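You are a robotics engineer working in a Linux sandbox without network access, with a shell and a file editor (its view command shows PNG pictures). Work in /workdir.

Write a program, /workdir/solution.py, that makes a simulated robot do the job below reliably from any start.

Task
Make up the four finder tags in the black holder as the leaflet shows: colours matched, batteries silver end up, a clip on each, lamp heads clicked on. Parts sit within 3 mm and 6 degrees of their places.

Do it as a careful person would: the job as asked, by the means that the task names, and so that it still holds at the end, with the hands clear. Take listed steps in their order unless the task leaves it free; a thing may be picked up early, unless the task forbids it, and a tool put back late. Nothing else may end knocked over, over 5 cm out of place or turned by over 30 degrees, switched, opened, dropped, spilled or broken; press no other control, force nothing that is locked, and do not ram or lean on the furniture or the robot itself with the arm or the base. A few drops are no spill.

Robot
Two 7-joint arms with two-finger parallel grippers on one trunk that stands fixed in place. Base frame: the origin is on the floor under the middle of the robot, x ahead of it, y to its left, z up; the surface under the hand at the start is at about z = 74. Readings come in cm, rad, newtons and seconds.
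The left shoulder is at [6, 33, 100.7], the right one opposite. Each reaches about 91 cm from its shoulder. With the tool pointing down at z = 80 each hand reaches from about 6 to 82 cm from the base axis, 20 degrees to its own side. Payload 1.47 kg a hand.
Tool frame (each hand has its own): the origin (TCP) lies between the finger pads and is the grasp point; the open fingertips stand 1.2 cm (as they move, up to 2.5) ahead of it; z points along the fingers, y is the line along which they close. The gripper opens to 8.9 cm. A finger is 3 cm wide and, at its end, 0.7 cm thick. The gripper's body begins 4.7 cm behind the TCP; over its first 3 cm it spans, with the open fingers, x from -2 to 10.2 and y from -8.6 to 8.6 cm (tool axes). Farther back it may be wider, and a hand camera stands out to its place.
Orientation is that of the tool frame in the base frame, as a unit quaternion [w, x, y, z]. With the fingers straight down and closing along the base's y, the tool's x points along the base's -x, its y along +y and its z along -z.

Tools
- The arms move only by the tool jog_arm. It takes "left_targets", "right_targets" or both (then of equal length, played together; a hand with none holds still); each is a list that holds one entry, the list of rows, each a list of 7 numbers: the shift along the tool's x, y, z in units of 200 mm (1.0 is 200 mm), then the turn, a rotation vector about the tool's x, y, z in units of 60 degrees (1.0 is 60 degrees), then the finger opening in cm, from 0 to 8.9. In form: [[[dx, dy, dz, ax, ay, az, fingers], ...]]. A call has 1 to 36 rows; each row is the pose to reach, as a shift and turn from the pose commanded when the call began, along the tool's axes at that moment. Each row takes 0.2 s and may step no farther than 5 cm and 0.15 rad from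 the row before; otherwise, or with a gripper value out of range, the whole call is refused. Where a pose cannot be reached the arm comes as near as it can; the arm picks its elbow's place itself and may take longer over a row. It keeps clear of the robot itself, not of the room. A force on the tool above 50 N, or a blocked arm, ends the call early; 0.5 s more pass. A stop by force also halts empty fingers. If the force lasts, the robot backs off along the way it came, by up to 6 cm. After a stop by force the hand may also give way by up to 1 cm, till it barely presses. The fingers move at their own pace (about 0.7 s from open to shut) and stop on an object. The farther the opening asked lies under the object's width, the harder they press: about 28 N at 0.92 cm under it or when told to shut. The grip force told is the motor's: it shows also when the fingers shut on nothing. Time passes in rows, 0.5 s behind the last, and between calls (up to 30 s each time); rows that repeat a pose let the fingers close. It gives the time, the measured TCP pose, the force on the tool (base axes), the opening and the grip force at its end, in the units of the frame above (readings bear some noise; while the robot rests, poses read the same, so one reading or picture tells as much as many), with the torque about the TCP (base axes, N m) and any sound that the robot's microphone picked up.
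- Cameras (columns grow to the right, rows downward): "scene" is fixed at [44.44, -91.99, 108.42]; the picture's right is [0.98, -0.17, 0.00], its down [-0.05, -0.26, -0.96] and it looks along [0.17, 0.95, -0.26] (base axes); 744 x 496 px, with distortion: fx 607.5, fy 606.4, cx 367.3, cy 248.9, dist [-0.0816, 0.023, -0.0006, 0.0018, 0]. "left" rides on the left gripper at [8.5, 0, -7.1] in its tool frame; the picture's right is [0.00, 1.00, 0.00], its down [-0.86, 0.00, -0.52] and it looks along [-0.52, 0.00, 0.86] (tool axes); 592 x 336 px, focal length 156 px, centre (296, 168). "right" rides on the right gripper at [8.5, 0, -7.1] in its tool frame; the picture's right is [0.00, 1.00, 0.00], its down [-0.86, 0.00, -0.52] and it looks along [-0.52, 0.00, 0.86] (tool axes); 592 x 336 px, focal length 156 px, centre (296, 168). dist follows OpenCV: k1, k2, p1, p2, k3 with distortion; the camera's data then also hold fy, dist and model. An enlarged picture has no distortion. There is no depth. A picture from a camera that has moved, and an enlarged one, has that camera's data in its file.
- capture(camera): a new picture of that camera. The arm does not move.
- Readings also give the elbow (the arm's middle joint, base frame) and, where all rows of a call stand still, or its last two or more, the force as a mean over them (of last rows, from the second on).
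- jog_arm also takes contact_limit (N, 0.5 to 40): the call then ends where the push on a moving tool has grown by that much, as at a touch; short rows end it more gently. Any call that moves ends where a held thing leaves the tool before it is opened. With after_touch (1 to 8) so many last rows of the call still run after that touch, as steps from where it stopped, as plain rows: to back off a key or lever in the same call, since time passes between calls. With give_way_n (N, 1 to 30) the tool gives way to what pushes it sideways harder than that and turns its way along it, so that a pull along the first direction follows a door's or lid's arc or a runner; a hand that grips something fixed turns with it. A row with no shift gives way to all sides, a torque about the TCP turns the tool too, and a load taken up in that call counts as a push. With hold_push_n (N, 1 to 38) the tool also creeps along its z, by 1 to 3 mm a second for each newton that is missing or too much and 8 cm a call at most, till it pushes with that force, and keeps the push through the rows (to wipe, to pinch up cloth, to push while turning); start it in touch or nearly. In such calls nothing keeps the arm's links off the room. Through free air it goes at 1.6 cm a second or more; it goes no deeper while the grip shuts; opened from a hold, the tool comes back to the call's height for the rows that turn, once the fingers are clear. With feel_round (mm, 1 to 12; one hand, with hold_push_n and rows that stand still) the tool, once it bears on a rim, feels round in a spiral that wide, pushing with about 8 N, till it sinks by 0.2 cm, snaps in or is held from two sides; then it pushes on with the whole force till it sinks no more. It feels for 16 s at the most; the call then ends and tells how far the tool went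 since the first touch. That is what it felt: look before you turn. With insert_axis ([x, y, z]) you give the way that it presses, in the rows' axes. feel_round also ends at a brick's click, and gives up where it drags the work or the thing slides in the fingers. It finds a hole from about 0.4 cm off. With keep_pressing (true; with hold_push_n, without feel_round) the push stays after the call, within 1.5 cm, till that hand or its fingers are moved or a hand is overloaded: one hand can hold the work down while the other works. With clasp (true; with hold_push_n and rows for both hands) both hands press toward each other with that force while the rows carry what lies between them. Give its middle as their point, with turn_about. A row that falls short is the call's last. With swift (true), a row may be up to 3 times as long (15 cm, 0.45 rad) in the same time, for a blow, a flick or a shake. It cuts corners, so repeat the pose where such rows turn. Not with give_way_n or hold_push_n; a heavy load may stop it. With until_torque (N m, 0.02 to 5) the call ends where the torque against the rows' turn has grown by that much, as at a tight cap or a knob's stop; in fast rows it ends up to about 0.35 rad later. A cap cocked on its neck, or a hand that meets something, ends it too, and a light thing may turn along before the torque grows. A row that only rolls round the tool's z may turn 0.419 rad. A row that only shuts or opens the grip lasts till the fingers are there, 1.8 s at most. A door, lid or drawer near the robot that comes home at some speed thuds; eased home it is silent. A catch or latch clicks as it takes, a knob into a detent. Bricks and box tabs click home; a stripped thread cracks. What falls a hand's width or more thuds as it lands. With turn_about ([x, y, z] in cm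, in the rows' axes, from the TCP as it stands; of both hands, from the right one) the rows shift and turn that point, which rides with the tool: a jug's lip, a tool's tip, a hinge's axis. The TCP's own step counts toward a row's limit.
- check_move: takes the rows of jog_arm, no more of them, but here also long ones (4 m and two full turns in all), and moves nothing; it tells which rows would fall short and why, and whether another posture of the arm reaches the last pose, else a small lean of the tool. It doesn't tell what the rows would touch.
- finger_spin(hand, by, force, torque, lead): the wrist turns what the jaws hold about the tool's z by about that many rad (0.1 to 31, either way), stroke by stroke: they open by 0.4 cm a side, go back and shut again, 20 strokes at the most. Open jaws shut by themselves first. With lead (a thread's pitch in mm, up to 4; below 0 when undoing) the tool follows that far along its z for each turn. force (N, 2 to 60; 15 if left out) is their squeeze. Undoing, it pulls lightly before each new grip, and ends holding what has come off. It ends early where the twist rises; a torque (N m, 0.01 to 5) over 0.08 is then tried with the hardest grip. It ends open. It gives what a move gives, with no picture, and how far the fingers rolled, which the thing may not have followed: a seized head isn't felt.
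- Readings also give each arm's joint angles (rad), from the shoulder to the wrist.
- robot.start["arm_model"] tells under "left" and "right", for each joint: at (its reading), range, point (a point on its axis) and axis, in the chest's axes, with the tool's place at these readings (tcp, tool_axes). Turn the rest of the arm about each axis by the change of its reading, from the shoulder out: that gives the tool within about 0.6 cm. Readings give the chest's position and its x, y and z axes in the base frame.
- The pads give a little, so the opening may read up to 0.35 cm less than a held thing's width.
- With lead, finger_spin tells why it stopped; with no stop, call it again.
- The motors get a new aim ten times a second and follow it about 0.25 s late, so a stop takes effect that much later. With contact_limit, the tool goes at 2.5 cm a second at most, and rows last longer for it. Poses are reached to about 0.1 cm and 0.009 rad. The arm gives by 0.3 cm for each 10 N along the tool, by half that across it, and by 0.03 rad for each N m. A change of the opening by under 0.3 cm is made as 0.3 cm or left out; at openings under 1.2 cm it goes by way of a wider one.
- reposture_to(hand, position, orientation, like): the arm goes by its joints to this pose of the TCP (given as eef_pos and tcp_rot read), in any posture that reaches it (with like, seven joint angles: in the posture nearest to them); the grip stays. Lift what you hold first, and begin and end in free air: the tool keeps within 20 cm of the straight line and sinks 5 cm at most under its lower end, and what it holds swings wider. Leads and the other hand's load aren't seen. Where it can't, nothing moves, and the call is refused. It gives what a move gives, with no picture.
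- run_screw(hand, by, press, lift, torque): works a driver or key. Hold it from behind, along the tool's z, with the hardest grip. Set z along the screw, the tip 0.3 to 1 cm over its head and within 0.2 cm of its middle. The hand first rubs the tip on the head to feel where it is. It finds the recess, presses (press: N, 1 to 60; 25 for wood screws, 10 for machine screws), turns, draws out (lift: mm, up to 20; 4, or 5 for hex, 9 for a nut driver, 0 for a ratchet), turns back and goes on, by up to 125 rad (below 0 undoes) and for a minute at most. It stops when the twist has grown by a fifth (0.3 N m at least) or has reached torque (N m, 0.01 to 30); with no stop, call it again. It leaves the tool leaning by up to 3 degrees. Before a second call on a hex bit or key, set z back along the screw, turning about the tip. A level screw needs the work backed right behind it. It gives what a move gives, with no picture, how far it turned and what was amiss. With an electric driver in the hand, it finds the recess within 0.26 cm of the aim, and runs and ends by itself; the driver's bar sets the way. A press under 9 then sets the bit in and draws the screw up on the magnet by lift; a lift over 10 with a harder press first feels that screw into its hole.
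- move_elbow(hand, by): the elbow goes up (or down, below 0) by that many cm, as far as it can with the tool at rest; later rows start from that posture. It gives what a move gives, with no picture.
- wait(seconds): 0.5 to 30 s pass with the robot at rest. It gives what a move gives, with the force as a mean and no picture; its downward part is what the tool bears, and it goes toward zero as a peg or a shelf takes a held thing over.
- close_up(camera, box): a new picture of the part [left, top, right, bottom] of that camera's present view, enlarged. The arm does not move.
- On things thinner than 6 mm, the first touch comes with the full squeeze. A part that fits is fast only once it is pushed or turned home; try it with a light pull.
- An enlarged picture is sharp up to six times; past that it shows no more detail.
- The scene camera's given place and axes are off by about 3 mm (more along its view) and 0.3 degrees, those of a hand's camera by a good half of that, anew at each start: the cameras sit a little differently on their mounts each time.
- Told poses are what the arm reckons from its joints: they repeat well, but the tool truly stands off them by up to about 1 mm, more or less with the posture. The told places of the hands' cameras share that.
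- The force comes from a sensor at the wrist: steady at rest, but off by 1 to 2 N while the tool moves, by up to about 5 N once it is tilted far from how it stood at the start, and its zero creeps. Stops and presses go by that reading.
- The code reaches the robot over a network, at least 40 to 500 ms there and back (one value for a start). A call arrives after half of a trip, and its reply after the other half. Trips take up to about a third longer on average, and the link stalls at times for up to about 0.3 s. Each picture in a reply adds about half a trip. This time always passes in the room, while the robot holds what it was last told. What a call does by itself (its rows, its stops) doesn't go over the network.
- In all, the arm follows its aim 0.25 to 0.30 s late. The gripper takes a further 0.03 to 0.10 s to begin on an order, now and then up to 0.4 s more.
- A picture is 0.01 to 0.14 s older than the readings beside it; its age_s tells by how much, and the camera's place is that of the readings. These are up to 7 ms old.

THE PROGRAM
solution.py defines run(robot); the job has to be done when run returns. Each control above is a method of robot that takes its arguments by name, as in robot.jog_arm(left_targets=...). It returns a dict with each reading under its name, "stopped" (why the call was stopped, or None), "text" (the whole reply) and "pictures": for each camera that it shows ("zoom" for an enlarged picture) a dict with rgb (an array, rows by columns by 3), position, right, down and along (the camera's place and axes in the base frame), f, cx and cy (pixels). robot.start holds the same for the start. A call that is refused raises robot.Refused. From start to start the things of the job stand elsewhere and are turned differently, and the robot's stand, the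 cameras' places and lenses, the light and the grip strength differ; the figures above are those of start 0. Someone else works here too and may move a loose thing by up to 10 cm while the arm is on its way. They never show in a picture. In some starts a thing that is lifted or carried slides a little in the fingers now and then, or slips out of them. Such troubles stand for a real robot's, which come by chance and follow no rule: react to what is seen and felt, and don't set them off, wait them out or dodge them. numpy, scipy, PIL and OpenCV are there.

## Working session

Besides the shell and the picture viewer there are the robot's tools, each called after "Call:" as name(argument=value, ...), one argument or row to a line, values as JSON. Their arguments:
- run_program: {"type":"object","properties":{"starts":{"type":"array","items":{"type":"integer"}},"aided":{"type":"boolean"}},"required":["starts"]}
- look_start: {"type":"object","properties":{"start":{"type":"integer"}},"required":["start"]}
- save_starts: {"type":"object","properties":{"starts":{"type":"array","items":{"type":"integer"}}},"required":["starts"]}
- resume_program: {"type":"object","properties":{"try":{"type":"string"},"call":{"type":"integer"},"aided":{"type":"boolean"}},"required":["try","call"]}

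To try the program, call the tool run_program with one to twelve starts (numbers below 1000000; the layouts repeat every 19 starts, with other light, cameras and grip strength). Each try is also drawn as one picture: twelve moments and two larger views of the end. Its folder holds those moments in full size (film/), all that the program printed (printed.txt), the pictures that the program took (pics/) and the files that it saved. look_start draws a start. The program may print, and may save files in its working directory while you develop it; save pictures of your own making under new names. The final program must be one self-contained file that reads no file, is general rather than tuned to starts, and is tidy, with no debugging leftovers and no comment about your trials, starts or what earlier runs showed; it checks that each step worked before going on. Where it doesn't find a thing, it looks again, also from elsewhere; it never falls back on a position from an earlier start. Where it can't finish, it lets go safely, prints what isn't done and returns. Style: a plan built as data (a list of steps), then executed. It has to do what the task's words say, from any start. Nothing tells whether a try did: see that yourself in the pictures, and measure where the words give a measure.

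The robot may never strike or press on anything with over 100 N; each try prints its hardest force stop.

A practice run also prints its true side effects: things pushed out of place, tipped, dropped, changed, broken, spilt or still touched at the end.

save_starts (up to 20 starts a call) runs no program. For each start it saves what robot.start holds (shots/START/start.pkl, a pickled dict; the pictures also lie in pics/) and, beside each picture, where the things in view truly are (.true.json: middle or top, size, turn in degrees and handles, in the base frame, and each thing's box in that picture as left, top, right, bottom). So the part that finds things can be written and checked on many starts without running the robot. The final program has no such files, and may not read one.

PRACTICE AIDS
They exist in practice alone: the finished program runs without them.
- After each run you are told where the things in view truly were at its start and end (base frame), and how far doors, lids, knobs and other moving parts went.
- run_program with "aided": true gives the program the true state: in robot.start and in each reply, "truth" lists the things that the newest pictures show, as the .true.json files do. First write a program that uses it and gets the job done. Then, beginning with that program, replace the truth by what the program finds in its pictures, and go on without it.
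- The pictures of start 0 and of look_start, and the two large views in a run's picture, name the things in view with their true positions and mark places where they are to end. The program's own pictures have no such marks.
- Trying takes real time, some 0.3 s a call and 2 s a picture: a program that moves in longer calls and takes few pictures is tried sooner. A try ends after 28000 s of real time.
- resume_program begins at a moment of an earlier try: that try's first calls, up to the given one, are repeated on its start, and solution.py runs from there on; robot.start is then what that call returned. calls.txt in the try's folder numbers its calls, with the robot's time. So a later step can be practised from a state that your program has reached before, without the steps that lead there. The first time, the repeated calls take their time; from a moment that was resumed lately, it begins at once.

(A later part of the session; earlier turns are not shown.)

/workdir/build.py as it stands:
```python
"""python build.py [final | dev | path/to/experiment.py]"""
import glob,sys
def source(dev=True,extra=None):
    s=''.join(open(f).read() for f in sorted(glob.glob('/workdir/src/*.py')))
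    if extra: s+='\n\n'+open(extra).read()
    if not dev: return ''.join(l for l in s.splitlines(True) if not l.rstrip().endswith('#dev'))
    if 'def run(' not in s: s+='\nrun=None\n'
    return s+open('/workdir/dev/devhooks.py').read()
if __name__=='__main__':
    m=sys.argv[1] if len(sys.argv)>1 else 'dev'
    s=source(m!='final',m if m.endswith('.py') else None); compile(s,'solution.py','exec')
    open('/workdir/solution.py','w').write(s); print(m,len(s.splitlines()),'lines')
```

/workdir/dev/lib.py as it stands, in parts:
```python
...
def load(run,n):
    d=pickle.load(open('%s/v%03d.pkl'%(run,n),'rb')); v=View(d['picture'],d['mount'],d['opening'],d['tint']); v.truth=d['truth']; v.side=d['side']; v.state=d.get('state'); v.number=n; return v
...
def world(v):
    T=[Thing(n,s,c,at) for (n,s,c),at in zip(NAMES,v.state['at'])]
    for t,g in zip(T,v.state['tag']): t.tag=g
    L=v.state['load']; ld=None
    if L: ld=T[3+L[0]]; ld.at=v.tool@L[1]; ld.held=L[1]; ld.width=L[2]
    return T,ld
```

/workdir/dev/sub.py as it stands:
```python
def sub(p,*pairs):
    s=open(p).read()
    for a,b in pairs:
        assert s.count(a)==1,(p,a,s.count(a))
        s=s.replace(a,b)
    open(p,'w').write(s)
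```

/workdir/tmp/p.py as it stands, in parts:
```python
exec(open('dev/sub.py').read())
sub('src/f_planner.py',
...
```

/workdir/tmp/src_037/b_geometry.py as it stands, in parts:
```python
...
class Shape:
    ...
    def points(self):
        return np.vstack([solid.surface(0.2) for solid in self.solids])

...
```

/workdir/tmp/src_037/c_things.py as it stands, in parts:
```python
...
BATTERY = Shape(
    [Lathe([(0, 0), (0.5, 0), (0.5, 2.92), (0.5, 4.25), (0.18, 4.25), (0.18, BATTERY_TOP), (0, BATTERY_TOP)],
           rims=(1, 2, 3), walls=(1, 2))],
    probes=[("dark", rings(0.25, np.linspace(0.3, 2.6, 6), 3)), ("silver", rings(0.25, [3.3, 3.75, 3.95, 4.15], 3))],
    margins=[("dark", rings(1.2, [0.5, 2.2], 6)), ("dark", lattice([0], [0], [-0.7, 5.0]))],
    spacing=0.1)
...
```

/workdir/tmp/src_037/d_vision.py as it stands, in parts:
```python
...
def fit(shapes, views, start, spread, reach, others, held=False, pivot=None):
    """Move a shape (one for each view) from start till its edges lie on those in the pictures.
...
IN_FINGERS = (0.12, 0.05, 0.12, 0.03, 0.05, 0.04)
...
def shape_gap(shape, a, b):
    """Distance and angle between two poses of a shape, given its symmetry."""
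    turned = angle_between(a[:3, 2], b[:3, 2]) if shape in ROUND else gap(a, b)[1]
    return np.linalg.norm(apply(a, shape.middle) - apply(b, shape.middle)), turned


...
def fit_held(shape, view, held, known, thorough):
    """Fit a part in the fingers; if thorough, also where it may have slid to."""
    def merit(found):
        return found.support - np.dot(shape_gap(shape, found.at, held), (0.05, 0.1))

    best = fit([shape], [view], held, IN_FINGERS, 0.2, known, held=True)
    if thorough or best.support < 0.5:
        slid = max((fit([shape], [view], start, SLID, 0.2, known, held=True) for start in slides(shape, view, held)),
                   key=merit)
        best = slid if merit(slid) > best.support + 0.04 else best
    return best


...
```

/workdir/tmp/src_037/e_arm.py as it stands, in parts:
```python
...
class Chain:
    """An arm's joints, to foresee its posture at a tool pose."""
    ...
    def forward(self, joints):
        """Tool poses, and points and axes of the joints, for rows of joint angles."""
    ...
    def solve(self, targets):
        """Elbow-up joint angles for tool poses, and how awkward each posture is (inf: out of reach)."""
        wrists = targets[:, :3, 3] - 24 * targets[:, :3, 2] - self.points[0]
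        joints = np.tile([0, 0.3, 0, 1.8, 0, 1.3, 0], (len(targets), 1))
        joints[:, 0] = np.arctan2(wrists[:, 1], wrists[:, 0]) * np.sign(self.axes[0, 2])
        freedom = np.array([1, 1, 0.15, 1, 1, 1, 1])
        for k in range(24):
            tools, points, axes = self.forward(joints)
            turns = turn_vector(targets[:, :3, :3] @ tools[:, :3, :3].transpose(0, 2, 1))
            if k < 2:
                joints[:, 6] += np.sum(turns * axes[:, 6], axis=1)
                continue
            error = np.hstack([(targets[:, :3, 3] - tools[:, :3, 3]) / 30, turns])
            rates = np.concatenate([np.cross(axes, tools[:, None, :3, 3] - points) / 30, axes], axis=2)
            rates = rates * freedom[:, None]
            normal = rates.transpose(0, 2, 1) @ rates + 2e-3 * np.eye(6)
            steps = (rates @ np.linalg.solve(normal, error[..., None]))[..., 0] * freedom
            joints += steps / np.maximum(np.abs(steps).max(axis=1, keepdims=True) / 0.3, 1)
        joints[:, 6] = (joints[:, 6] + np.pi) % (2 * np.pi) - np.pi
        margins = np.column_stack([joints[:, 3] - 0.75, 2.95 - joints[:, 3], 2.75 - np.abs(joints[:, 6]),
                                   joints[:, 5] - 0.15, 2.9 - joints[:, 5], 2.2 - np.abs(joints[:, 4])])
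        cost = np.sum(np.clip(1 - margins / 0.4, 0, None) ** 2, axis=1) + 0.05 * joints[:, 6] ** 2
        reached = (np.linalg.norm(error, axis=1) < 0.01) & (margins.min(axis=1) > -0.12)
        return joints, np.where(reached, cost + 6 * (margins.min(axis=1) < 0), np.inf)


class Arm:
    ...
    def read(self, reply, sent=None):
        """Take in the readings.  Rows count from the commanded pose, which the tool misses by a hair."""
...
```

```bash
cd /workdir && grep -n 'MOVE\|TROUBLE\|inspect\|PUSH\|DROP\|not easy\|HOPELESS\|meet\|fell short' runs/038_start104/log.txt | cut -c1-260 | tail -75
```

```text
241:MOVE blue blue barrel left fit 0.555 [54.54 32.27 79.15]z[0.167 -0.043 -0.985]x[0.951 -0.255 0.172] lean 10.000 0.900 spin 0.000
257:TROUBLE the left arm was stopped: stopped in row 7 (left hand): the held thing left the tool; the commanded pose is now the measured one 
268:MOVE blue blue barrel left fit 0.553 [54.57 27.22 79.16]z[0.167 -0.044 -0.985]x[0.951 -0.255 0.173] lean 10.000 0.900 spin 0.000
308:MOVE blue battery left fit 0.255 [50.74 7.805 79.75]z[0.158 -0.079 -0.984]x[0.852 -0.494 0.176] lean 10.000 0.900 spin 0.000
348:MOVE green battery left fit 0.260 [50.73 13.02 79.74]z[0.155 -0.088 -0.984]x[0.852 -0.492 0.179] lean 10.000 0.900 spin 0.000
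387:MOVE yellow battery left fit 0.260 [50.71 18.15 79.74]z[0.161 -0.050 -0.986]x[0.952 -0.254 0.168] lean 10.000 0.900 spin 0.000
424:MOVE red battery left fit 0.271 [50.74 23.42 79.73]z[0.153 -0.087 -0.984]x[0.852 -0.492 0.175] lean 10.000 0.900 spin 0.000
443:DROP battery 1 [52.74 20.35 83.44]z[0.144 -0.079 -0.986]x[0.853 -0.495 0.164]
444:TROUBLE dropped on purpose: battery 
454:MOVE red battery left fit 0.273 [50.74 23.42 79.73]z[0.149 -0.097 -0.984]x[0.853 -0.491 0.178] lean 10.000 0.900 spin 0.000
499:inspect clip 0.887 [39.98 -1.489 74.71]z[0.486 0.471 0.736]x[-0.529 -0.512 0.676]
500:MOVE red clip right fit 3.620 [40.16 -1.308 76.85]z[-0.007 -0.007 -1.000]x[0.718 0.695 -0.010] lean 42.000 0.900 spin 0.000
558:inspect clip 0.818 [55.35 13.81 74.88]z[-0.664 -0.127 0.737]x[0.726 0.126 0.676]
559:MOVE yellow clip right fit 3.946 [55.13 13.42 76.99]z[-0.007 0.184 -0.983]x[-1.000 0.014 0.010] lean 42.000 0.900 spin 15.000
608:  not easy None [0, 4.6]
609:  not easy None [0, 4.6]
610:  not easy None [0, 4.6]
616:inspect clip 0.761 [56.08 7.585 74.70]z[0.002 -0.000 -1.000]x[0.104 0.995 0.000]
617:  not easy None [0, 4.3]
618:MOVE green clip right aside 4.347 [56.13 8.133 78.38]z[0.002 -0.000 -1.000]x[0.104 0.995 0.000] lean 180.000 0.900 spin 0.000
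644:inspect clip 0.750 [40.01 18.01 74.70]z[-0.002 0.005 -1.000]x[0.018 1.000 0.005]
645:  not easy None [0, 3.8]
646:MOVE green clip right aside 3.832 [40.06 20.64 78.05]z[-0.002 0.005 -1.000]x[0.018 1.000 0.005] lean 180.000 0.900 spin 0.000
671:inspect clip 0.713 [39.97 17.99 74.72]z[-0.004 0.080 -0.997]x[-0.005 0.997 0.080]
672:  not easy None [0, 3.8]
673:MOVE green clip right aside 8.051 [39.99 17.18 77.81]z[-0.006 0.568 -0.823]x[0.002 -0.823 -0.568] lean 150.000 0.900 spin 0.000
685:   #415 jog r 21  t 747.800 [38.27, 19.01, 79.41] w 1.010 g 28.200 F [0.1, 0.6, 0.0] q [1.47, 0.96, -0.28, 1.3, -0.61, 1.29, 2.08]  right hand out of reach, approached as far as the arm can: row 19 (row 19: the arm would meet the other arm; short by 0.1 cm
686:  fell short; swing
690:   #419 jog r 12  t 753.300 [38.13, 19.12, 96.57] w 1.010 g 27.800 F [-0.4, 1.1, 0.7] q [1.2, 0.73, 0.25, 1.27, -1.09, 1.7, 2.11]  right hand out of reach, approached as far as the arm can: row 4 (row 4: the arm would meet the other arm; short by 1.0 cm an
691:TROUBLE the right arm fell short 
708:inspect clip 0.704 [43.18 -7.323 74.72]z[0.001 0.001 -1.000]x[-0.860 -0.510 -0.002]
709:  not easy None [0, 3.8]
710:MOVE green clip right aside 7.632 [43.67 -7.039 77.86]z[-0.429 -0.254 -0.867]x[0.746 0.442 -0.499] lean 150.000 0.900 spin 0.000
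723:   #442 jog r 23  t 822.100 [38.66, 16.44, 80.74] w 1.010 g 27.700 F [0.3, 0.7, 0.6] q [1.62, 0.98, -0.49, 1.35, -0.5, 1.31, 1.89]  right hand out of reach, approached as far as the arm can: row 20 (row 20: the arm would meet the other arm; short by 0.9 cm
724:  fell short; swing
728:   #446 jog r 12  t 829.000 [38.09, 19.12, 96.67] w 1.010 g 27.900 F [0.4, 0.6, 0.2] q [1.05, 0.78, 0.51, 1.26, -1.25, 1.8, 2.16]  right hand out of reach, approached as far as the arm can: row 4 (row 4: the arm would meet the other arm; short by 1.2 cm an
729:TROUBLE the right arm fell short 
748:inspect clip 0.685 [43.10 -7.370 74.72]z[-0.000 0.002 -1.000]x[-0.867 -0.498 -0.001]
749:  not easy None [0, 3.8]
750:MOVE green clip right aside 7.640 [43.59 -7.095 77.86]z[-0.434 -0.247 -0.866]x[0.751 0.432 -0.499] lean 150.000 0.900 spin 0.000
764:   #472 jog r 22  t 901.700 [38.72, 16.3, 80.85] w 1.010 g 27.900 F [-0.2, 1.5, 0.9] q [1.6, 0.98, -0.48, 1.33, -0.48, 1.32, 1.86]  right hand out of reach, approached as far as the arm can: row 19 (row 19: the arm would meet the other arm; short by 1.0 cm
765:  fell short; swing
769:   #476 jog r 12  t 908.900 [38.04, 19.26, 96.98] w 1.010 g 27.800 F [-0.3, 0.3, 0.1] q [1.18, 0.74, 0.29, 1.25, -1.12, 1.73, 2.12]  right hand out of reach, approached as far as the arm can: row 4 (row 4: the arm would meet the other arm; short by 1.1 cm 
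770:TROUBLE the right arm fell short 
787:inspect clip 0.655 [43.18 -7.283 74.72]z[0.001 0.000 -1.000]x[-0.857 -0.516 -0.001]
788:  not easy None [0, 3.8]
789:MOVE green clip right aside 7.635 [43.66 -6.993 77.86]z[-0.427 -0.258 -0.867]x[0.743 0.447 -0.499] lean 150.000 0.900 spin 0.000
802:   #499 jog r 23  t 978.400 [38.64, 16.54, 80.85] w 1.010 g 28.400 F [-0.3, 0.9, 0.3] q [1.62, 0.98, -0.5, 1.36, -0.5, 1.3, 1.91]  right hand out of reach, approached as far as the arm can: row 20 (row 20: the arm would meet the other arm; short by 0.9 cm 
803:  fell short; swing
804:   #500 jog r 4  t 980.700 [38.7, 16.55, 83.01] w 1.010 g 27.900 F [-0.6, 1.0, 0.3] q [0.86, 1.03, 0.74, 1.29, -1.35, 1.82, 2.18]  right hand out of reach, approached as far as the arm can: row 1 (row 1: the arm would meet the other arm; short by 1.9 cm an
808:   #504 jog r 12  t 985.200 [38.07, 19.2, 96.68] w 1.010 g 27.500 F [-0.5, 0.4, 0.4] q [0.98, 0.8, 0.63, 1.26, -1.32, 1.85, 2.2]  right hand out of reach, approached as far as the arm can: row 5 (row 5: the arm would meet the other arm; short by 2.5 cm and
809:TROUBLE the right arm fell short 
833:inspect clip 0.661 [40.60 19.23 74.76]z[0.000 -0.001 -1.000]x[-0.487 -0.873 0.001]
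834:  not easy None [0, 3.8]
835:MOVE green clip left aside 8.252 [40.87 19.72 77.89]z[-0.243 -0.437 -0.866]x[0.422 0.756 -0.501] lean 150.000 0.900 spin 0.000
864:inspect clip 0.785 [42.25 -7.870 75.44]z[0.872 0.489 0.000]x[0.005 -0.009 -1.000]
865:  not easy None [0, 2.4]
866:PUSH green clip left 8.521 [56.52 -7.271 76.58]z[0.000 0.000 -1.000]x[1.000 -0.000 0.000] [-0.000 -5.500 0.000]
878:inspect clip 0.841 [57.63 -14.91 74.73]z[-0.208 0.646 0.735]x[0.220 -0.701 0.679]
879:MOVE green clip right fit 3.982 [57.54 -14.66 76.87]z[0.008 -0.011 -1.000]x[-0.303 0.953 -0.013] lean 42.000 0.900 spin 0.000
927:  not easy None [2.3]
928:TROUBLE there is no way to take a clip for the blue tag 
934:inspect clip 0.723 [42.29 -7.782 75.58]z[0.871 0.491 0.002]x[0.007 -0.008 -1.000]
935:  not easy None [2.2]
936:TROUBLE there is no way to take a clip for the blue tag 
942:inspect clip 0.735 [42.28 -7.768 75.60]z[0.871 0.492 0.002]x[0.007 -0.009 -1.000]
943:  not easy None [2.2]
944:TROUBLE there is no way to take a clip for the blue tag 
950:inspect clip 0.729 [42.28 -7.776 75.60]z[0.870 0.493 0.002]x[0.006 -0.006 -1.000]
951:  not easy None [2.1]
952:TROUBLE there is no way to take a clip for the blue tag 
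958:inspect clip 0.720 [42.29 -7.774 75.60]z[0.871 0.492 0.003]x[0.007 -0.008 -1.000]
959:  not easy None [2.2]
960:TROUBLE there is no way to take a clip for the blue tag 
961:HOPELESS there is no way to take a clip for the blue tag
```

```bash
cd /workdir && grep -n -B12 -A6 'it is not clear how the battery' runs/038_start102/log.txt | cut -c1-240; cat dev/t11.py; cat dev/lib.py; python - <<'E'
exec(open('/workdir/dev/lib.py').read())
start=pickle.load(open('runs/038_start107/start.pkl','rb'))
for s in ('left','right'):
    print(Chain(start,s).points.round(1))
E
```

```text
348-  setting 0.492 0
349-  stand off [-4.281 -2.583 3.000] 0.823
350-   #210 jog r 11  t 322.500 [66.95, 6.17, 90.34] w 1.040 g 27.400 F [-0.4, -0.6, -0.2] q [0.56, 0.62, 0.02, 1.55, -0.06, 0.47, 0.07]  
351-   view 84 f 618
352-load battery 0.962 41.794 [-0.989 0.004 0.072] [0.118 -18.74 0.094] true-est(tool) [1.182 -0.008 -0.274] tilt 2 vs 18.4
353-   view 85 f 868
354-base yellow barrel 0.936 113.538 [-0.054 -0.029 0.069] [0.147 0.042]
355-  setting 1.460 22
356-   #213 jog r 7  t 326.300 [70.86, 9.11, 87.71] w 1.040 g 28.200 F [-0.4, -0.3, -0.3] q [1.07, 0.91, -0.61, 1.43, -0.28, 0.28, 1.04]  
357-   #214 jog r 4 {'contact_limit': 4} t 327.700 [70.82, 9.02, 87.15] w 1.040 g 27.900 F [-0.4, -0.4, -0.2] q [1.07, 0.92, -0.61, 1.43, -0.28, 0.27, 1.04]  
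358-   view 86 f 851
359-load battery 0.621 30.000 [-0.009 -0.001 0.004] [0.011 -0.027 0.022] true-est(tool) [1.142 -0.073 -0.306] tilt 17 vs 0.0
360:TROUBLE it is not clear how the battery is held 
361-   #216 jog r 2  t 328.900 [70.81, 9.04, 87.17] w 1.040 g 28.100 F [-0.4, -0.4, -0.2] q [1.07, 0.92, -0.61, 1.43, -0.28, 0.27, 1.04]  
362-   #217 jog r 8  t 331.100 [70.83, 9.04, 90.2] w 1.040 g 27.800 F [-0.4, -0.5, -0.3] q [1.06, 0.86, -0.6, 1.43, -0.28, 0.32, 1.01]  
363-   #218 jog r 19  t 335.700 [52.01, 26.88, 82.16] w 1.040 g 28.200 F [0.2, -0.6, -0.2] q [0.29, 1.06, 0.77, 1.46, 0.1, 0.28, -1.12]  
364-   view 87 f 854
365-load battery 0.714 30.000 [-0.024 -0.001 0.015] [-0.020 -0.101 -0.037] true-est(tool) [1.163 0.022 -0.253] tilt 17 vs 0.1
366-   #220 jog r 3  t 337.900 [52.02, 26.87, 80.82] w 1.040 g 28.000 F [-0.1, -0.4, -0.2] q [0.29, 1.09, 0.77, 1.45, 0.09, 0.27, -1.13]  
exec(open('/workdir/dev/lib.py').read())
def offline(run,n):
    global RESUME; RESUME=run
    class R: start=pickle.load(open('/workdir/runs/%s/start.pkl'%run,'rb')); now=start; Refused=Exception
    return restore(R,n)
import sys,glob,pickle; sys.path.insert(0,'/workdir')
import build; exec(build.source())
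from PIL import Image
def load(run,n):
    d=pickle.load(open('%s/v%03d.pkl'%(run,n),'rb')); v=View(d['picture'],d['mount'],d['opening'],d['tint']); v.truth=d['truth']; v.side=d['side']; v.state=d.get('state'); v.number=n; return v
PAL=np.array([(200,200,180),(255,255,255),(30,30,30),(150,100,50),(255,0,0),(255,255,0),(0,200,0),(0,0,255)],np.uint8)
def tile(ims,out,cols=3,scale=1.):
    ims=[cv2.resize(i,None,fx=scale,fy=scale,interpolation=cv2.INTER_AREA if scale<1 else cv2.INTER_CUBIC) for i in ims]
    h=max(i.shape[0] for i in ims); w=max(i.shape[1] for i in ims); ims=[np.pad(i,((0,h-i.shape[0]),(0,w-i.shape[1]),(0,0))) for i in ims]
    while len(ims)%cols: ims.append(ims[0]*0)
    Image.fromarray(np.vstack([np.hstack(ims[i:i+cols]) for i in range(0,len(ims),cols)])).save(out)
def overlay(v,things=(),k=2,label=None):
    im=cv2.resize(v.rgb,None,fx=k,fy=k,interpolation=cv2.INTER_CUBIC)
    for t in things:
        if t.at is None: continue
        P,_=t.shape.edges(apply(inverse(t.at),v.eye)); P=apply(t.at,P); uv,_=v.project(P); ok=v.shows(uv)&unhidden(v.eye,P,[v.hand])
        for a in uv[ok]: cv2.circle(im,(int(((a[0]+.5)*k-.5)*8),int(((a[1]+.5)*k-.5)*8)),6,(255,0,255),-1,cv2.LINE_AA,3)
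    cv2.putText(im,str(label if label is not None else getattr(v,'number','')),(4,14*k),0,.45*k,(0,255,255),k)
    return im
NAMES=[('holder',HOLDER,None),('battery rack',RACK,None),('peg board',PEG_BOARD,None)]+[(c+' '+k.name,k.shape,c) for k in (BARRELS,HEADS) for c in COLOURS]+[(k.name,k.shape,None) for k in (BATTERIES,CLIPS) for c in COLOURS]
def world(v):
    T=[Thing(n,s,c,at) for (n,s,c),at in zip(NAMES,v.state['at'])]
    for t,g in zip(T,v.state['tag']): t.tag=g
    L=v.state['load']; ld=None
    if L: ld=T[3+L[0]]; ld.at=v.tool@L[1]; ld.held=L[1]; ld.width=L[2]
    return T,ld
[[6.000e+00 3.300e+01 1.007e+02]
 [6.000e+00 3.300e+01 1.007e+02]
 [1.000e-01 3.780e+01 1.290e+02]
 [4.700e+00 3.570e+01 1.303e+02]
 [3.630e+01 2.030e+01 1.305e+02]
 [3.630e+01 2.030e+01 1.305e+02]
 [4.310e+01 1.680e+01 1.208e+02]]
[[  6.  -33.  100.7]
 [  6.  -33.  100.7]
 [  4.2 -45.7 127. ]
 [  8.6 -43.3 128.5]
 [ 37.  -22.7 126.7]
 [ 37.  -22.7 126.7]
 [ 42.7 -17.8 117. ]]
```

```bash
cd /workdir && grep -n 'MOVE\|TROUBLE\|inspect\|PUSH\|DROP\|not easy\|HOPELESS' runs/038_start102/log.txt | cut -c1-200 | tail -42; grep -h 'racked' runs/03[0-7]*/log.txt | awk '{print int($2*20)/20}' | sort -n | uniq -c
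```

```text
861:  not easy 10.422 [3.4]
862:MOVE red clip left aside 3.376 [47.17 12.61 76.89]z[0.003 0.010 -1.000]x[-0.582 -0.813 -0.010] lean 42.000 0.900 spin 0.000
877:DROP clip 2 [51.11 15.41 81.15]z[-0.022 -0.085 -0.996]x[-0.397 -0.914 0.086]
878:TROUBLE dropped on purpose: clip 
887:  not easy 10.429 [3.4]
888:MOVE red battery left fit 10.429 [51.83 4.935 76.59]z[-0.005 0.003 -1.000]x[0.863 -0.504 -0.006] lean 90.000 0.900 spin 0.000
925:MOVE red clip left fit 4.653 [53.35 20.65 76.94]z[-0.135 -0.236 -0.962]x[0.481 0.834 -0.271] lean 27.000 0.900 spin 0.000
975:inspect clip 0.838 [54.96 -11.09 74.75]z[0.465 0.492 0.736]x[-0.502 -0.538 0.677]
976:MOVE yellow clip right fit 3.597 [55.14 -10.90 76.89]z[-0.009 -0.006 -1.000]x[0.684 0.729 -0.011] lean 42.000 0.900 spin 0.000
1022:  not easy 5.222 [4.0, 3.8]
1023:  not easy 5.578 [4.0, 3.8]
1024:  not easy 5.222 [4.0, 3.8]
1030:inspect clip 0.855 [80.39 -14.47 74.79]z[0.681 -0.006 0.732]x[-0.732 0.004 0.681]
1031:  not easy 5.325 [4.0, 3.8]
1032:MOVE green clip right fit 5.325 [80.18 -14.47 76.88]z[0.243 0.000 -0.970]x[0.970 -0.007 0.243] lean 57.000 0.900 spin 0.000
1075:  not easy None [3.8]
1088:inspect clip 0.731 [46.96 10.14 74.66]z[0.002 0.005 -1.000]x[-0.283 -0.959 -0.005]
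1089:  not easy None [3.8]
1090:MOVE blue clip right aside 3.811 [46.88 9.887 77.99]z[0.002 0.005 -1.000]x[0.283 0.959 0.005] lean 180.000 0.900 spin 0.000
1114:inspect clip 0.739 [52.15 -5.971 74.65]z[-0.002 -0.001 -1.000]x[-0.861 -0.509 0.002]
1115:  not easy None [3.8]
1116:MOVE blue clip right aside 3.800 [51.94 -6.094 77.98]z[-0.002 -0.001 -1.000]x[0.861 0.509 -0.002] lean 180.000 0.900 spin 0.000
1140:inspect clip 0.704 [52.14 -5.890 74.68]z[0.001 -0.004 -1.000]x[-0.864 -0.503 0.001]
1141:  not easy None [3.8]
1142:MOVE blue clip right aside 8.033 [52.62 -5.594 77.81]z[-0.431 -0.255 -0.866]x[0.749 0.434 -0.501] lean 150.000 0.900 spin 0.000
1168:inspect clip 0.755 [52.28 18.98 75.53]z[1.000 0.002 -0.002]x[-0.002 -0.010 -1.000]
1169:  not easy None [2.8]
1170:MOVE blue clip left aside 5.454 [53.66 19.00 77.10]z[-0.546 -0.009 -0.838]x[0.838 -0.004 -0.546] lean 57.000 0.900 spin -0.000
1200:inspect clip 0.852 [52.01 -6.156 74.74]z[0.352 0.579 0.736]x[-0.381 -0.629 0.677]
1201:MOVE blue clip left fit 3.361 [52.15 -5.934 76.88]z[-0.006 -0.009 -1.000]x[0.519 0.855 -0.011] lean 42.000 0.900 spin 0.000
1283:MOVE red red lamp head left fit 4.170 [46.84 -21.36 77.16]z[0.193 0.040 -0.980]x[-0.960 -0.197 -0.197] lean 80.000 0.900 spin 0.000
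1333:  not easy None [1.9]
1334:  not easy None [4.9]
1335:MOVE blue blue lamp head left fit 3.867 [54.64 10.49 77.11]z[-0.191 0.111 -0.975]x[0.843 -0.490 -0.221] lean 80.000 0.900 spin 0.000
1383:  not easy None [1.4]
1384:MOVE yellow yellow lamp head right aside 2.309 [76.00 -19.87 77.22]z[0.142 0.027 -0.989]x[0.972 0.188 0.145] lean 100.000 0.900 spin 0.000
1407:inspect yellow lamp head 0.883 [52.13 5.126 75.29]z[0.868 0.495 -0.039]x[0.034 0.019 0.999]
1408:MOVE yellow yellow lamp head right fit 3.720 [54.67 6.577 77.18]z[-0.184 -0.105 -0.977]x[0.849 0.484 -0.212] lean 80.000 0.900 spin 0.000
1459:  not easy None [4.9]
1460:MOVE green green lamp head left aside 6.060 [65.75 4.327 76.84]z[-0.004 0.031 -1.000]x[0.990 0.139 0.000] lean -0.000 0.900 spin 0.000
1483:inspect green lamp head 0.881 [52.30 16.84 75.29]z[0.493 -0.869 -0.034]x[0.017 -0.030 0.999]
1484:MOVE green green lamp head left fit 3.897 [53.66 14.44 77.10]z[-0.184 0.325 -0.927]x[0.458 -0.807 -0.374] lean 70.000 0.900 spin 0.000
      4 0
      1 0.05
      3 0.1
      8 0.15
      3 0.2
      3 0.25
      2 0.35
      3 0.4
      3 0.45
      1 0.55
      5 0.65
     87 0.7
     12 0.75
```

```bash
cd /workdir && cat > dev/t26.py <<'E'
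exec(open('/workdir/dev/lib.py').read())
import re
DEV['echo']=False
# held fits that jumped far: old pose's fit versus the slid fit
for f in sorted(glob.glob('runs/03[0-8]*/log.txt')):
    run=f[:-8]; v=None
    for l in open(f):
        if l.startswith('   view'): v=int(l.split()[1])
        m=re.match(r'load (.*?) ([\d.]+) ([\d.]+) \[(.*?)\] \[(.*?)\](.*)',l)
        if m:
            d=np.array(m[4].split(),float); r=np.array(m[5].split(),float)
            if np.linalg.norm(d)>0.45 or np.linalg.norm(r)>10:
                try: V=load(run,v)
                except FileNotFoundError: continue
                T,ld=world(V); known=[t for t in T if t.at is not None and t is not ld]
                b=fit([ld.shape],[V],ld.held,IN_FINGERS,0.2,known,held=True)
                print(run[5:],v,m[1],'slid',m[2],m[3],'old %.2f %.0f'%(b.support,b.count),d.round(2),r.round(0),m[6][:70])
E
python dev/t26.py
```

```text
031_start125 124 clip slid 0.538 121.239 old 0.39 55 [-0.71  0.    0.33] [-1. -6.  2.]  true-est(tool) [0.825 -0.038 -0.433] tilt 43 vs 36.3
033_start137 25 yellow barrel slid 0.850 135.282 old 0.43 134 [-0.04  0.    0.72] [-0.  1. -0.]  true-est(tool) [-0.165 -0.025 -0.201] tilt 1 vs 1.1
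033_start140 137 clip slid 0.781 202.575 old 0.71 194 [-0.04  0.02 -0.11] [ 9.  1. -6.]  true-est(tool) [-0.031 0.045 -0.006] tilt 2 vs 2.0
033_start147 76 battery slid 0.648 71.949 old 0.48 86 [-0.84  0.    0.6 ] [ 0. -3.  0.]  true-est(tool) [0.801 0.107 -0.616] tilt 1 vs 3.4
033_start147 77 battery slid 0.691 114.950 old 0.59 108 [ 0.48  0.   -0.26] [0. 5. 0.]  true-est(tool) [0.273 0.076 -0.396] tilt 4 vs 5.6
033_start147 179 blue lamp head slid 0.658 126.635 old 0.41 145 [-0.15 -0.01  0.57] [ -0. -13.  -0.]  true-est(tool) [0.123 0.053 -0.152] tilt 103 vs 104.9
036_start154 120 green lamp head slid 0.755 132.245 old 0.76 132 [-0.45  0.02  0.05] [ 0. -3.  1.]  true-est(tool) [-0.024 -0.090 0.065] tilt 4 vs 3.7
036_start157 41 blue barrel slid 0.883 136.264 old 0.45 134 [ 0.02 -0.01  0.66] [ 0. -1. -0.]  true-est(tool) [0.018 -0.050 -0.158] tilt 0 vs 0.2
036_start157 167 green lamp head slid 0.710 132.389 old 0.51 133 [-0.06 -0.02  0.42] [ -0. -10.  -1.]  true-est(tool) [0.007 -0.106 -0.176] tilt 11 vs 11.3
036_start158 83 battery slid 0.720 122.176 old 0.64 124 [-0.39 -0.02  0.34] [ 0. -3. -1.]  true-est(tool) [0.286 0.042 -0.417] tilt 90 vs 92.6
036_start158 90 battery slid 0.677 121.588 old 0.56 127 [-0.71  0.01  0.71] [-0. -5.  0.]  true-est(tool) [0.556 -0.064 -0.730] tilt 91 vs 94.7
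038_start100 103 battery slid 0.849 119.572 old 0.73 121 [-0.37 -0.02  0.33] [ 0. -3. -0.]  true-est(tool) [0.267 -0.037 -0.295] tilt 1 vs 1.8
038_start102 84 battery slid 0.962 41.794 old 0.65 78 [-0.99  0.    0.07] [  0. -19.   0.]  true-est(tool) [1.182 -0.008 -0.274] tilt 2 vs 18.4
038_start104 36 clip slid 0.880 7.000 old 0.37 20 [-0.24  0.06  0.32] [  5. -19. -30.]  true-est(tool) [0.332 -0.099 -0.501] tilt 0 vs 19.2
038_start106 213 clip slid 0.767 206.818 old 0.67 201 [-0.04 -0.02 -0.23] [ 9. -1. -6.]  true-est(tool) [0.108 0.063 -0.010] tilt 0 vs 1.0
038_start107 59 battery slid 0.849 122.851 old 0.73 122 [-0.37 -0.01  0.45] [-0.  4. -0.]  true-est(tool) [0.444 -0.013 -0.453] tilt 1 vs 2.8
038_start107 149 clip slid 0.749 185.968 old 0.19 201 [-0.17  0.22 -0.34] [-15.  -0.   2.]  true-est(tool) [0.141 -0.067 0.040] tilt 91 vs 90.6
038_start107 160 clip slid 0.806 173.912 old 0.17 193 [-0.12  0.15 -0.37] [-15.   1.   5.]  true-est(tool) [0.201 -0.107 -0.013] tilt 90 vs 89.4
```

```bash
cd /workdir && show(){ awk -v v="   view $2 " 'index($0,v)==1{p=1} p&&c<'$3'{print; c++}' runs/$1/log.txt | grep -v '   #' | cut -c1-170; echo ----; }; show 036_start158 83 75; show 038_start100 103 32; show 038_start107 59 32; show 033_start147 76 50
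```

```text
   view 83 f 577
load battery 0.720 122.176 [-0.392 -0.020 0.345] [0.023 -2.536 -0.571] true-est(tool) [0.286 0.042 -0.417] tilt 90 vs 92.6
   view 84 f 683
   view 85 f 564
inspect battery 0.857 [36.61 14.19 74.45]z[0.856 -0.516 -0.013]x[0.011 -0.007 1.000]
  not easy 12.091 [3.4]
MOVE red battery left aside 6.029 [38.52 13.04 76.57]z[-0.012 0.007 -1.000]x[0.856 -0.516 -0.013] lean 90.000 0.900 spin 0.000
   view 86 f 156
  weak clip 0.154 13
   view 87 f 692
track battery 0.834 128.744 [-0.001 0.021 0.024] 0.719
   view 88 f 519
track battery 0.683 122.923 [0.031 0.029 0.004] 0.375
   view 89 f 538
load battery 0.576 126.813 [0.057 -0.008 -0.061] [0.005 1.055 0.347] true-est(tool) [-0.180 0.034 0.042] tilt 90 vs 89.0
   view 90 f 537
load battery 0.677 121.588 [-0.711 0.008 0.709] [-0.018 -4.620 0.125] true-est(tool) [0.556 -0.064 -0.730] tilt 91 vs 94.7
   view 91 f 685
   view 92 f 563
inspect battery 0.855 [36.43 12.16 74.45]z[0.868 0.496 -0.010]x[0.009 0.005 1.000]
  not easy 10.134 [3.5]
MOVE red battery right fit 10.134 [40.10 14.26 76.56]z[-0.009 -0.005 -1.000]x[0.868 0.496 -0.010] lean 90.000 0.900 spin 0.000
   view 93 f 156
   view 94 f 725
track battery 0.620 126.325 [-0.053 -0.025 0.013] 0.330
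   view 95 f 549
track battery 0.557 121.070 [0.008 0.009 -0.020] 1.046
   view 96 f 568
load battery 0.498 124.312 [-0.008 0.011 0.019] [0.001 0.005 -0.098] true-est(tool) [0.048 -0.061 -0.102] tilt 90 vs 91.5
  setting 6.487 9
  stand off [-7.071 -0.033 -0.051] 6.122
   view 97 f 538
load battery 0.512 119.017 [-0.029 -0.031 0.013] [-0.002 -0.263 0.193] true-est(tool) [0.107 0.079 -0.280] tilt 2 vs 1.1
   view 98 f 715
base red barrel 0.789 108.473 [-0.110 0.051 -0.018] [0.555 -0.708]
  setting 6.274 9
   view 99 f 459
load battery 0.537 102.809 [0.001 0.012 -0.027] [-0.006 0.163 0.433] true-est(tool) [0.118 0.094 -0.189] tilt 1 vs 1.0
base red barrel 0.434 49.673 [0.012 0.016 0.005] [1.418 -0.941]
  start error (0, 0) [-0.023 0.014 2.146] 0.413
  short [-0.073 0.028 0.025]
----
   view 103 f 574
load battery 0.849 119.572 [-0.371 -0.017 0.334] [0.020 -2.638 -0.414] true-est(tool) [0.267 -0.037 -0.295] tilt 1 vs 1.8
   view 104 f 750
base red barrel 0.898 110.786 [0.087 0.006 0.047] [0.335 0.115]
  setting 6.460 10
   view 105 f 498
load battery 0.864 104.962 [-0.017 0.013 0.006] [0.013 -0.342 -0.477] true-est(tool) [0.284 -0.043 -0.346] tilt 2 vs 1.1
base red barrel 0.719 47.000 [-0.014 0.001 -0.007] [1.146 -0.198]
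  start error (0, 0) [-0.021 -0.023 2.137] 0.304
  short [0.030 -0.047 0.027]
   view 106 f 563
verify battery 0.634 [-0.028 0.031 0.215] 
   view 107 f 696
   view 108 f 761
  tail 0 46.843 46.843
inspect clip 0.844 [42.58 1.061 74.74]z[-0.636 -0.224 0.738]x[0.697 0.244 0.675]
MOVE red clip right fit 4.220 [42.34 0.976 76.89]z[0.007 0.003 -1.000]x[-0.944 -0.331 -0.007] lean 42.000 0.900 spin 0.000
   view 109 f 156
----
   view 59 f 685
load battery 0.849 122.851 [-0.369 -0.013 0.446] [-0.277 3.604 -0.023] true-est(tool) [0.444 -0.013 -0.453] tilt 1 vs 2.8
   view 60 f 812
base blue barrel 0.957 107.471 [-0.095 0.005 -0.025] [0.272 0.157]
  setting 0.092 22
   view 61 f 629
load battery 0.751 117.483 [0.006 0.002 -0.003] [-0.162 0.074 -0.036] true-est(tool) [0.388 -0.002 -0.386] tilt 3 vs 0.6
base blue barrel 0.721 110.136 [0.050 0.013 0.005] [-0.355 0.071]
  start error (0, 0) [0.010 -0.054 2.199] 0.115
  short [-0.026 -0.035 -0.002]
   view 62 f 935
verify battery 0.663 [0.032 -0.007 0.362] 
MOVE green battery right fit 0.254 [45.81 2.679 79.76]z[0.126 0.119 -0.985]x[0.696 0.697 0.173] lean 10.000 0.900 spin 0.000
   view 63 f 156
   view 64 f 737
track battery 0.781 72.137 [-0.000 -0.014 0.020] 1.185
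   view 65 f 535
track battery 0.831 82.132 [0.024 -0.031 0.035] 1.197
----
   view 76 f 575
load battery 0.648 71.949 [-0.842 0.003 0.599] [0.129 -3.079 0.023] true-est(tool) [0.801 0.107 -0.616] tilt 1 vs 3.4
  setting 0.047 23
  stand off [-4.312 -2.532 0.000] 0.769
   view 77 f 629
load battery 0.691 114.950 [0.482 0.003 -0.257] [0.054 5.416 0.005] true-est(tool) [0.273 0.076 -0.396] tilt 4 vs 5.6
   view 78 f 699
base blue barrel 0.887 106.813 [0.034 0.028 0.042] [-0.336 -0.307]
  setting 0.147 23
   view 79 f 559
load battery 0.647 107.091 [0.034 0.005 -0.020] [-0.187 0.546 -0.043] true-est(tool) [0.286 0.075 -0.380] tilt 1 vs 1.2
base blue barrel 0.643 102.834 [0.032 0.046 0.009] [-0.787 -0.743]
  start error (0, 0) [0.020 0.051 2.236] 0.345
  short [0.008 0.010 0.005]
   view 80 f 800
verify battery 0.593 [-0.185 -0.012 -0.014] 
   view 81 f 715
   view 82 f 778
  tail 0 28.698 29.702
inspect clip 0.797 [55.93 5.655 74.79]z[-0.556 0.382 0.739]x[0.607 -0.420 0.674]
MOVE red clip right fit 3.436 [55.72 5.796 76.94]z[0.006 -0.003 -1.000]x[-0.823 0.568 -0.007] lean 42.000 0.900 spin 0.000
   view 83 f 156
   view 84 f 762
track clip 0.688 196.185 [0.107 -0.051 0.017] 2.620
   view 85 f 582
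track clip 0.647 189.114 [0.036 0.010 0.019] 2.575
   view 86 f 604
load clip 0.633 189.389 [-0.007 0.031 -0.042] [-0.909 -0.404 0.462] true-est(tool) [0.009 -0.063 -0.069] tilt 43 vs 42.4
  setting 1.180 0
  stand off [0.031 4.994 0.243] 1.856
----
```

```bash
cd /workdir && python - <<'E'
exec(open('dev/sub.py').read())
sub('src/d_vision.py',
('''    """Fit a part in the fingers; if thorough, also where it may have slid to."""
    def merit(found):
        return found.support - np.dot(shape_gap(shape, found.at, held), (0.05, 0.1))
''','''    """Fit a part in the fingers; if thorough, also where it may have slid to.

    A slide needs more proof if it leaves few edges in sight, or if the part is too slim to show its distance.
    """
    def merit(found):
        unlikely = np.dot(shape_gap(shape, found.at, held), (0.2 if shape is BATTERY else 0.05, 0.1))
        return found.support * min(found.count / (0.7 * best.count + 1), 1) - unlikely
'''))
sub('src/e_arm.py',
('''        """Elbow-up joint angles for tool poses, and how awkward each posture is (inf: out of reach)."""
''','''        """Elbow-up joint angles for tool poses, and how awkward each posture is (inf: out of reach).

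        A posture is awkward near the joints' limits, and with the wrist near the other shoulder.
        """
'''),
('''        margins = np.column_stack([joints[:, 3] - 0.75, 2.95 - joints[:, 3], 2.75 - np.abs(joints[:, 6]),
                                   joints[:, 5] - 0.15, 2.9 - joints[:, 5], 2.2 - np.abs(joints[:, 4])])
''','''        apart = np.linalg.norm(points[:, 5:, :2] - self.points[0, :2] * (1, -1), axis=2).min(axis=1)
        margins = np.column_stack([joints[:, 3] - 0.75, 2.95 - joints[:, 3], 2.75 - np.abs(joints[:, 6]),
                                   joints[:, 5] - 0.15, 2.9 - joints[:, 5], 2.2 - np.abs(joints[:, 4]),
                                   (apart - 22) / 10])
'''))
E
cat > dev/t27.py <<'E'
exec(open('/workdir/dev/lib.py').read())
import re
start=pickle.load(open('runs/038_start107/start.pkl','rb'))
ch={s[0]:Chain(start,s) for s in ('left','right')}
rows=[]
for f in sorted(glob.glob('runs/0[23]*/log.txt')):
    for l in open(f):
        m=re.match(r'\s+#(\d+) (\w+) (\w) .* q \[(.*?)\](.*)',l)
        if m: rows.append((m[3],np.array([float(x) for x in m[4].split(',')]),'would meet' in m[5]))
D=[];M=[];D2=[]
for s in 'lr':
    R=[r for r in rows if r[0]==s]; c=ch[s]; T,P,_=c.forward(np.array([r[1] for r in R]))
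    D+=list(np.linalg.norm(P[:,5:,:2]-c.points[0,:2]*(1,-1),axis=2).min(1)); M+=[r[2] for r in R]
    P=c.forward(c.solve(T)[0])[1]
    D2+=list(np.linalg.norm(P[:,5:,:2]-c.points[0,:2]*(1,-1),axis=2).min(1))
D,M,D2=map(np.array,(D,M,D2))
for a in range(10,30): print(a,((D>=a)&(D<a+1)).sum(),(M&(D>=a)&(D<a+1)).sum(),'| as solved',((D2>=a)&(D2<a+1)).sum(),(M&(D2>=a)&(D2<a+1)).sum())
print((M&(D>=30)).sum())
E
python dev/t27.py
```

```text
10 0 0 | as solved 0 0
11 0 0 | as solved 0 0
12 2 1 | as solved 3 1
13 1 0 | as solved 0 0
14 6 0 | as solved 7 0
15 16 6 | as solved 15 6
16 10 3 | as solved 10 4
17 19 8 | as solved 18 6
18 51 18 | as solved 54 20
19 30 8 | as solved 27 7
20 13 0 | as solved 17 0
21 17 0 | as solved 17 0
22 23 1 | as solved 21 1
23 69 26 | as solved 64 26
24 41 0 | as solved 42 0
25 54 0 | as solved 67 0
26 88 0 | as solved 78 0
27 92 0 | as solved 91 0
28 332 0 | as solved 307 0
29 360 0 | as solved 387 0
0
```

```bash
cd /workdir && grep -c 'would meet' runs/0[23]*/log.txt | grep -v ':0'; grep 'would meet' runs/038_start107/log.txt | cut -c1-330 | head -8; python - <<'E'
exec(open('/workdir/dev/lib.py').read())
import re
start=pickle.load(open('runs/038_start107/start.pkl','rb'))
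ch={s[0]:Chain(start,s) for s in ('left','right')}
for f in sorted(glob.glob('runs/0[23]*/log.txt')):
    for l in open(f):
        m=re.match(r'\s+#(\d+) (\w+) (\w) .* q \[(.*?)\](.*)',l)
        if m and 'would meet' in m[5]:
            c=ch[m[3]]; T,P,_=c.forward(np.array([[float(x) for x in m[4].split(',')]]))
            d=np.linalg.norm(P[0,5:,:2]-c.points[0,:2]*(1,-1),axis=1)
            if d.min()>21: print(f[5:17],m[1],d.round(1),P[0,3:].round(0).tolist(),T[0,:3,3].round(0))
E
```

```text
runs/020_start30/log.txt:2
runs/020_start34/log.txt:2
runs/020_start36/log.txt:1
runs/022_start43/log.txt:1
runs/022_start49/log.txt:2
runs/023_start53/log.txt:1
runs/024_start63/log.txt:1
runs/027_start70/log.txt:2
runs/027_start72/log.txt:1
runs/027_start79/log.txt:1
runs/027_start86/log.txt:1
runs/031_start125/log.txt:2
runs/031_start126/log.txt:1
runs/033_start136/log.txt:1
runs/033_start144/log.txt:2
runs/033_start146/log.txt:2
runs/035_start153/log.txt:1
runs/038_start101/log.txt:4
runs/038_start104/log.txt:9
runs/038_start105/log.txt:1
runs/038_start106/log.txt:4
runs/038_start107/log.txt:28
runs/038_start108/log.txt:1
   #400 jog r 6  t 793.700 [36.73, 16.53, 80.51] w 3.670 g 0.100 F [-0.3, 0.2, -0.9] q [2.12, 1.17, -0.95, 1.7, -0.47, 0.93, 2.19]  right hand out of reach, approached as far as the arm can: row 4 (row 4: the arm would meet the robot's body; short by 1.2 cm and 0.0 rad)
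   #401 jog r 5  t 795.400 [36.74, 16.52, 80.49] w 3.670 g 0.100 F [-0.1, 0.4, -0.9] q [2.12, 1.17, -0.95, 1.7, -0.47, 0.93, 2.19]  right hand out of reach, approached as far as the arm can: row 1 (row 1: the arm would meet the robot's body; short by 3.1 cm and 0.0 rad)
   #424 jog r 23  t 854.200 [32.79, 14.98, 78.64] w 2.550 g 16.100 F [-0.2, 0.3, -0.2] q [1.33, 0.62, -0.08, 1.79, -0.68, 1.0, 0.03]  right hand out of reach, approached as far as the arm can: row 12 (row 12: the arm would meet the other arm; short by 0.3 cm and 0.14 rad)
   #425 jog r 5  t 855.400 [32.78, 14.98, 78.64] w 2.550 g 15.700 F [-0.5, 0.2, -0.2] q [1.33, 0.62, -0.08, 1.79, -0.68, 1.0, 0.03]  right hand out of reach, approached as far as the arm can: row 1 (row 1: the arm would meet the other arm; short by 3.7 cm and 0.0 rad)
   #429 jog r 22  t 857.700 [32.78, 14.98, 78.64] w 2.550 g 16.000 F [-0.4, 0.2, -0.4] q [1.33, 0.62, -0.08, 1.79, -0.68, 1.0, 0.03]  right hand out of reach, approached as far as the arm can: row 1 (row 1: the arm would meet the other arm; short by 0.2 cm and 0.105 rad)
   #431 jog r 8  t 860.000 [32.78, 14.98, 78.64] w 2.550 g 16.000 F [-0.3, 0.0, -0.3] q [1.33, 0.62, -0.08, 1.79, -0.68, 1.0, 0.03]  right hand out of reach, approached as far as the arm can: row 1 (row 1: the arm would meet the other arm; short by 0.4 cm and 0.0 rad)
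   #432 jog r 22  t 861.300 [32.78, 14.98, 78.65] w 2.550 g 15.800 F [-0.3, -0.1, -0.4] q [1.33, 0.62, -0.08, 1.79, -0.68, 1.0, 0.03]  right hand out of reach, approached as far as the arm can: row 1 (row 1: the arm would meet the other arm; short by 0.2 cm and 0.105 rad)
   #433 jog r 5  t 862.500 [32.78, 14.98, 78.64] w 2.550 g 15.900 F [-0.5, -0.2, -0.4] q [1.33, 0.62, -0.08, 1.79, -0.68, 1.0, 0.03]  right hand out of reach, approached as far as the arm can: row 1 (row 1: the arm would meet the other arm; short by 3.7 cm and 0.0 rad)
022_start43/ 399 [26.  22.3] [[12.0, 24.0, 129.0], [11.0, -8.0, 114.0], [11.0, -8.0, 114.0], [14.0, -12.0, 103.0]] [19. -8. 89.]
038_start107 424 [23.7 24.1] [[11.0, -12.0, 121.0], [21.0, 15.0, 101.0], [21.0, 15.0, 101.0], [26.0, 19.0, 91.0]] [33. 15. 78.]
038_start107 425 [23.7 24.1] [[11.0, -12.0, 121.0], [21.0, 15.0, 101.0], [21.0, 15.0, 101.0], [26.0, 19.0, 91.0]] [33. 15. 78.]
038_start107 429 [23.7 24.1] [[11.0, -12.0, 121.0], [21.0, 15.0, 101.0], [21.0, 15.0, 101.0], [26.0, 19.0, 91.0]] [33. 15. 78.]
038_start107 431 [23.7 24.1] [[11.0, -12.0, 121.0], [21.0, 15.0, 101.0], [21.0, 15.0, 101.0], [26.0, 19.0, 91.0]] [33. 15. 78.]
038_start107 432 [23.7 24.1] [[11.0, -12.0, 121.0], [21.0, 15.0, 101.0], [21.0, 15.0, 101.0], [26.0, 19.0, 91.0]] [33. 15. 78.]
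038_start107 433 [23.7 24.1] [[11.0, -12.0, 121.0], [21.0, 15.0, 101.0], [21.0, 15.0, 101.0], [26.0, 19.0, 91.0]] [33. 15. 78.]
038_start107 437 [23.7 24.1] [[11.0, -12.0, 121.0], [21.0, 15.0, 101.0], [21.0, 15.0, 101.0], [26.0, 19.0, 91.0]] [33. 15. 78.]
038_start107 439 [23.7 24.1] [[11.0, -12.0, 121.0], [21.0, 15.0, 101.0], [21.0, 15.0, 101.0], [26.0, 19.0, 91.0]] [33. 15. 78.]
038_start107 440 [23.7 24.1] [[11.0, -12.0, 121.0], [21.0, 15.0, 101.0], [21.0, 15.0, 101.0], [26.0, 19.0, 91.0]] [33. 15. 78.]
038_start107 441 [23.7 24.1] [[11.0, -12.0, 121.0], [21.0, 15.0, 101.0], [21.0, 15.0, 101.0], [26.0, 19.0, 91.0]] [33. 15. 78.]
038_start107 445 [23.7 24.1] [[11.0, -12.0, 121.0], [21.0, 15.0, 101.0], [21.0, 15.0, 101.0], [26.0, 19.0, 91.0]] [33. 15. 78.]
038_start107 447 [23.7 24.1] [[11.0, -12.0, 121.0], [21.0, 15.0, 101.0], [21.0, 15.0, 101.0], [26.0, 19.0, 91.0]] [33. 15. 78.]
038_start107 448 [23.7 24.1] [[11.0, -12.0, 121.0], [21.0, 15.0, 101.0], [21.0, 15.0, 101.0], [26.0, 19.0, 91.0]] [33. 15. 78.]
038_start107 449 [23.7 24.1] [[11.0, -12.0, 121.0], [21.0, 15.0, 101.0], [21.0, 15.0, 101.0], [26.0, 19.0, 91.0]] [33. 15. 78.]
038_start107 453 [23.7 24.1] [[11.0, -12.0, 121.0], [21.0, 15.0, 101.0], [21.0, 15.0, 101.0], [26.0, 19.0, 91.0]] [33. 15. 78.]
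038_start107 455 [23.7 24.1] [[11.0, -12.0, 121.0], [21.0, 15.0, 101.0], [21.0, 15.0, 101.0], [26.0, 19.0, 91.0]] [33. 15. 78.]
038_start107 456 [23.7 24.1] [[11.0, -12.0, 121.0], [21.0, 15.0, 101.0], [21.0, 15.0, 101.0], [26.0, 19.0, 91.0]] [33. 15. 78.]
038_start107 457 [23.7 24.1] [[11.0, -12.0, 121.0], [21.0, 15.0, 101.0], [21.0, 15.0, 101.0], [26.0, 19.0, 91.0]] [33. 15. 78.]
038_start107 461 [23.7 24.1] [[11.0, -12.0, 121.0], [21.0, 15.0, 101.0], [21.0, 15.0, 101.0], [26.0, 19.0, 91.0]] [33. 15. 78.]
038_start107 464 [23.7 24.1] [[11.0, -12.0, 121.0], [21.0, 15.0, 101.0], [21.0, 15.0, 101.0], [26.0, 19.0, 91.0]] [33. 15. 78.]
038_start107 465 [23.7 24.1] [[11.0, -12.0, 121.0], [21.0, 15.0, 101.0], [21.0, 15.0, 101.0], [26.0, 19.0, 91.0]] [33. 15. 78.]
038_start107 466 [23.7 24.1] [[11.0, -12.0, 121.0], [21.0, 15.0, 101.0], [21.0, 15.0, 101.0], [26.0, 19.0, 91.0]] [33. 15. 78.]
038_start107 470 [23.7 24.1] [[11.0, -12.0, 121.0], [21.0, 15.0, 101.0], [21.0, 15.0, 101.0], [26.0, 19.0, 91.0]] [33. 15. 78.]
038_start107 473 [23.3 23.5] [[11.0, -13.0, 122.0], [21.0, 15.0, 102.0], [21.0, 15.0, 102.0], [25.0, 19.0, 91.0]] [33. 15. 79.]
038_start107 474 [23.3 23.5] [[11.0, -13.0, 122.0], [21.0, 15.0, 102.0], [21.0, 15.0, 102.0], [25.0, 19.0, 91.0]] [33. 15. 79.]
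038_start107 475 [23.3 23.5] [[11.0, -13.0, 122.0], [21.0, 15.0, 102.0], [21.0, 15.0, 102.0], [25.0, 19.0, 91.0]] [33. 15. 79.]
```

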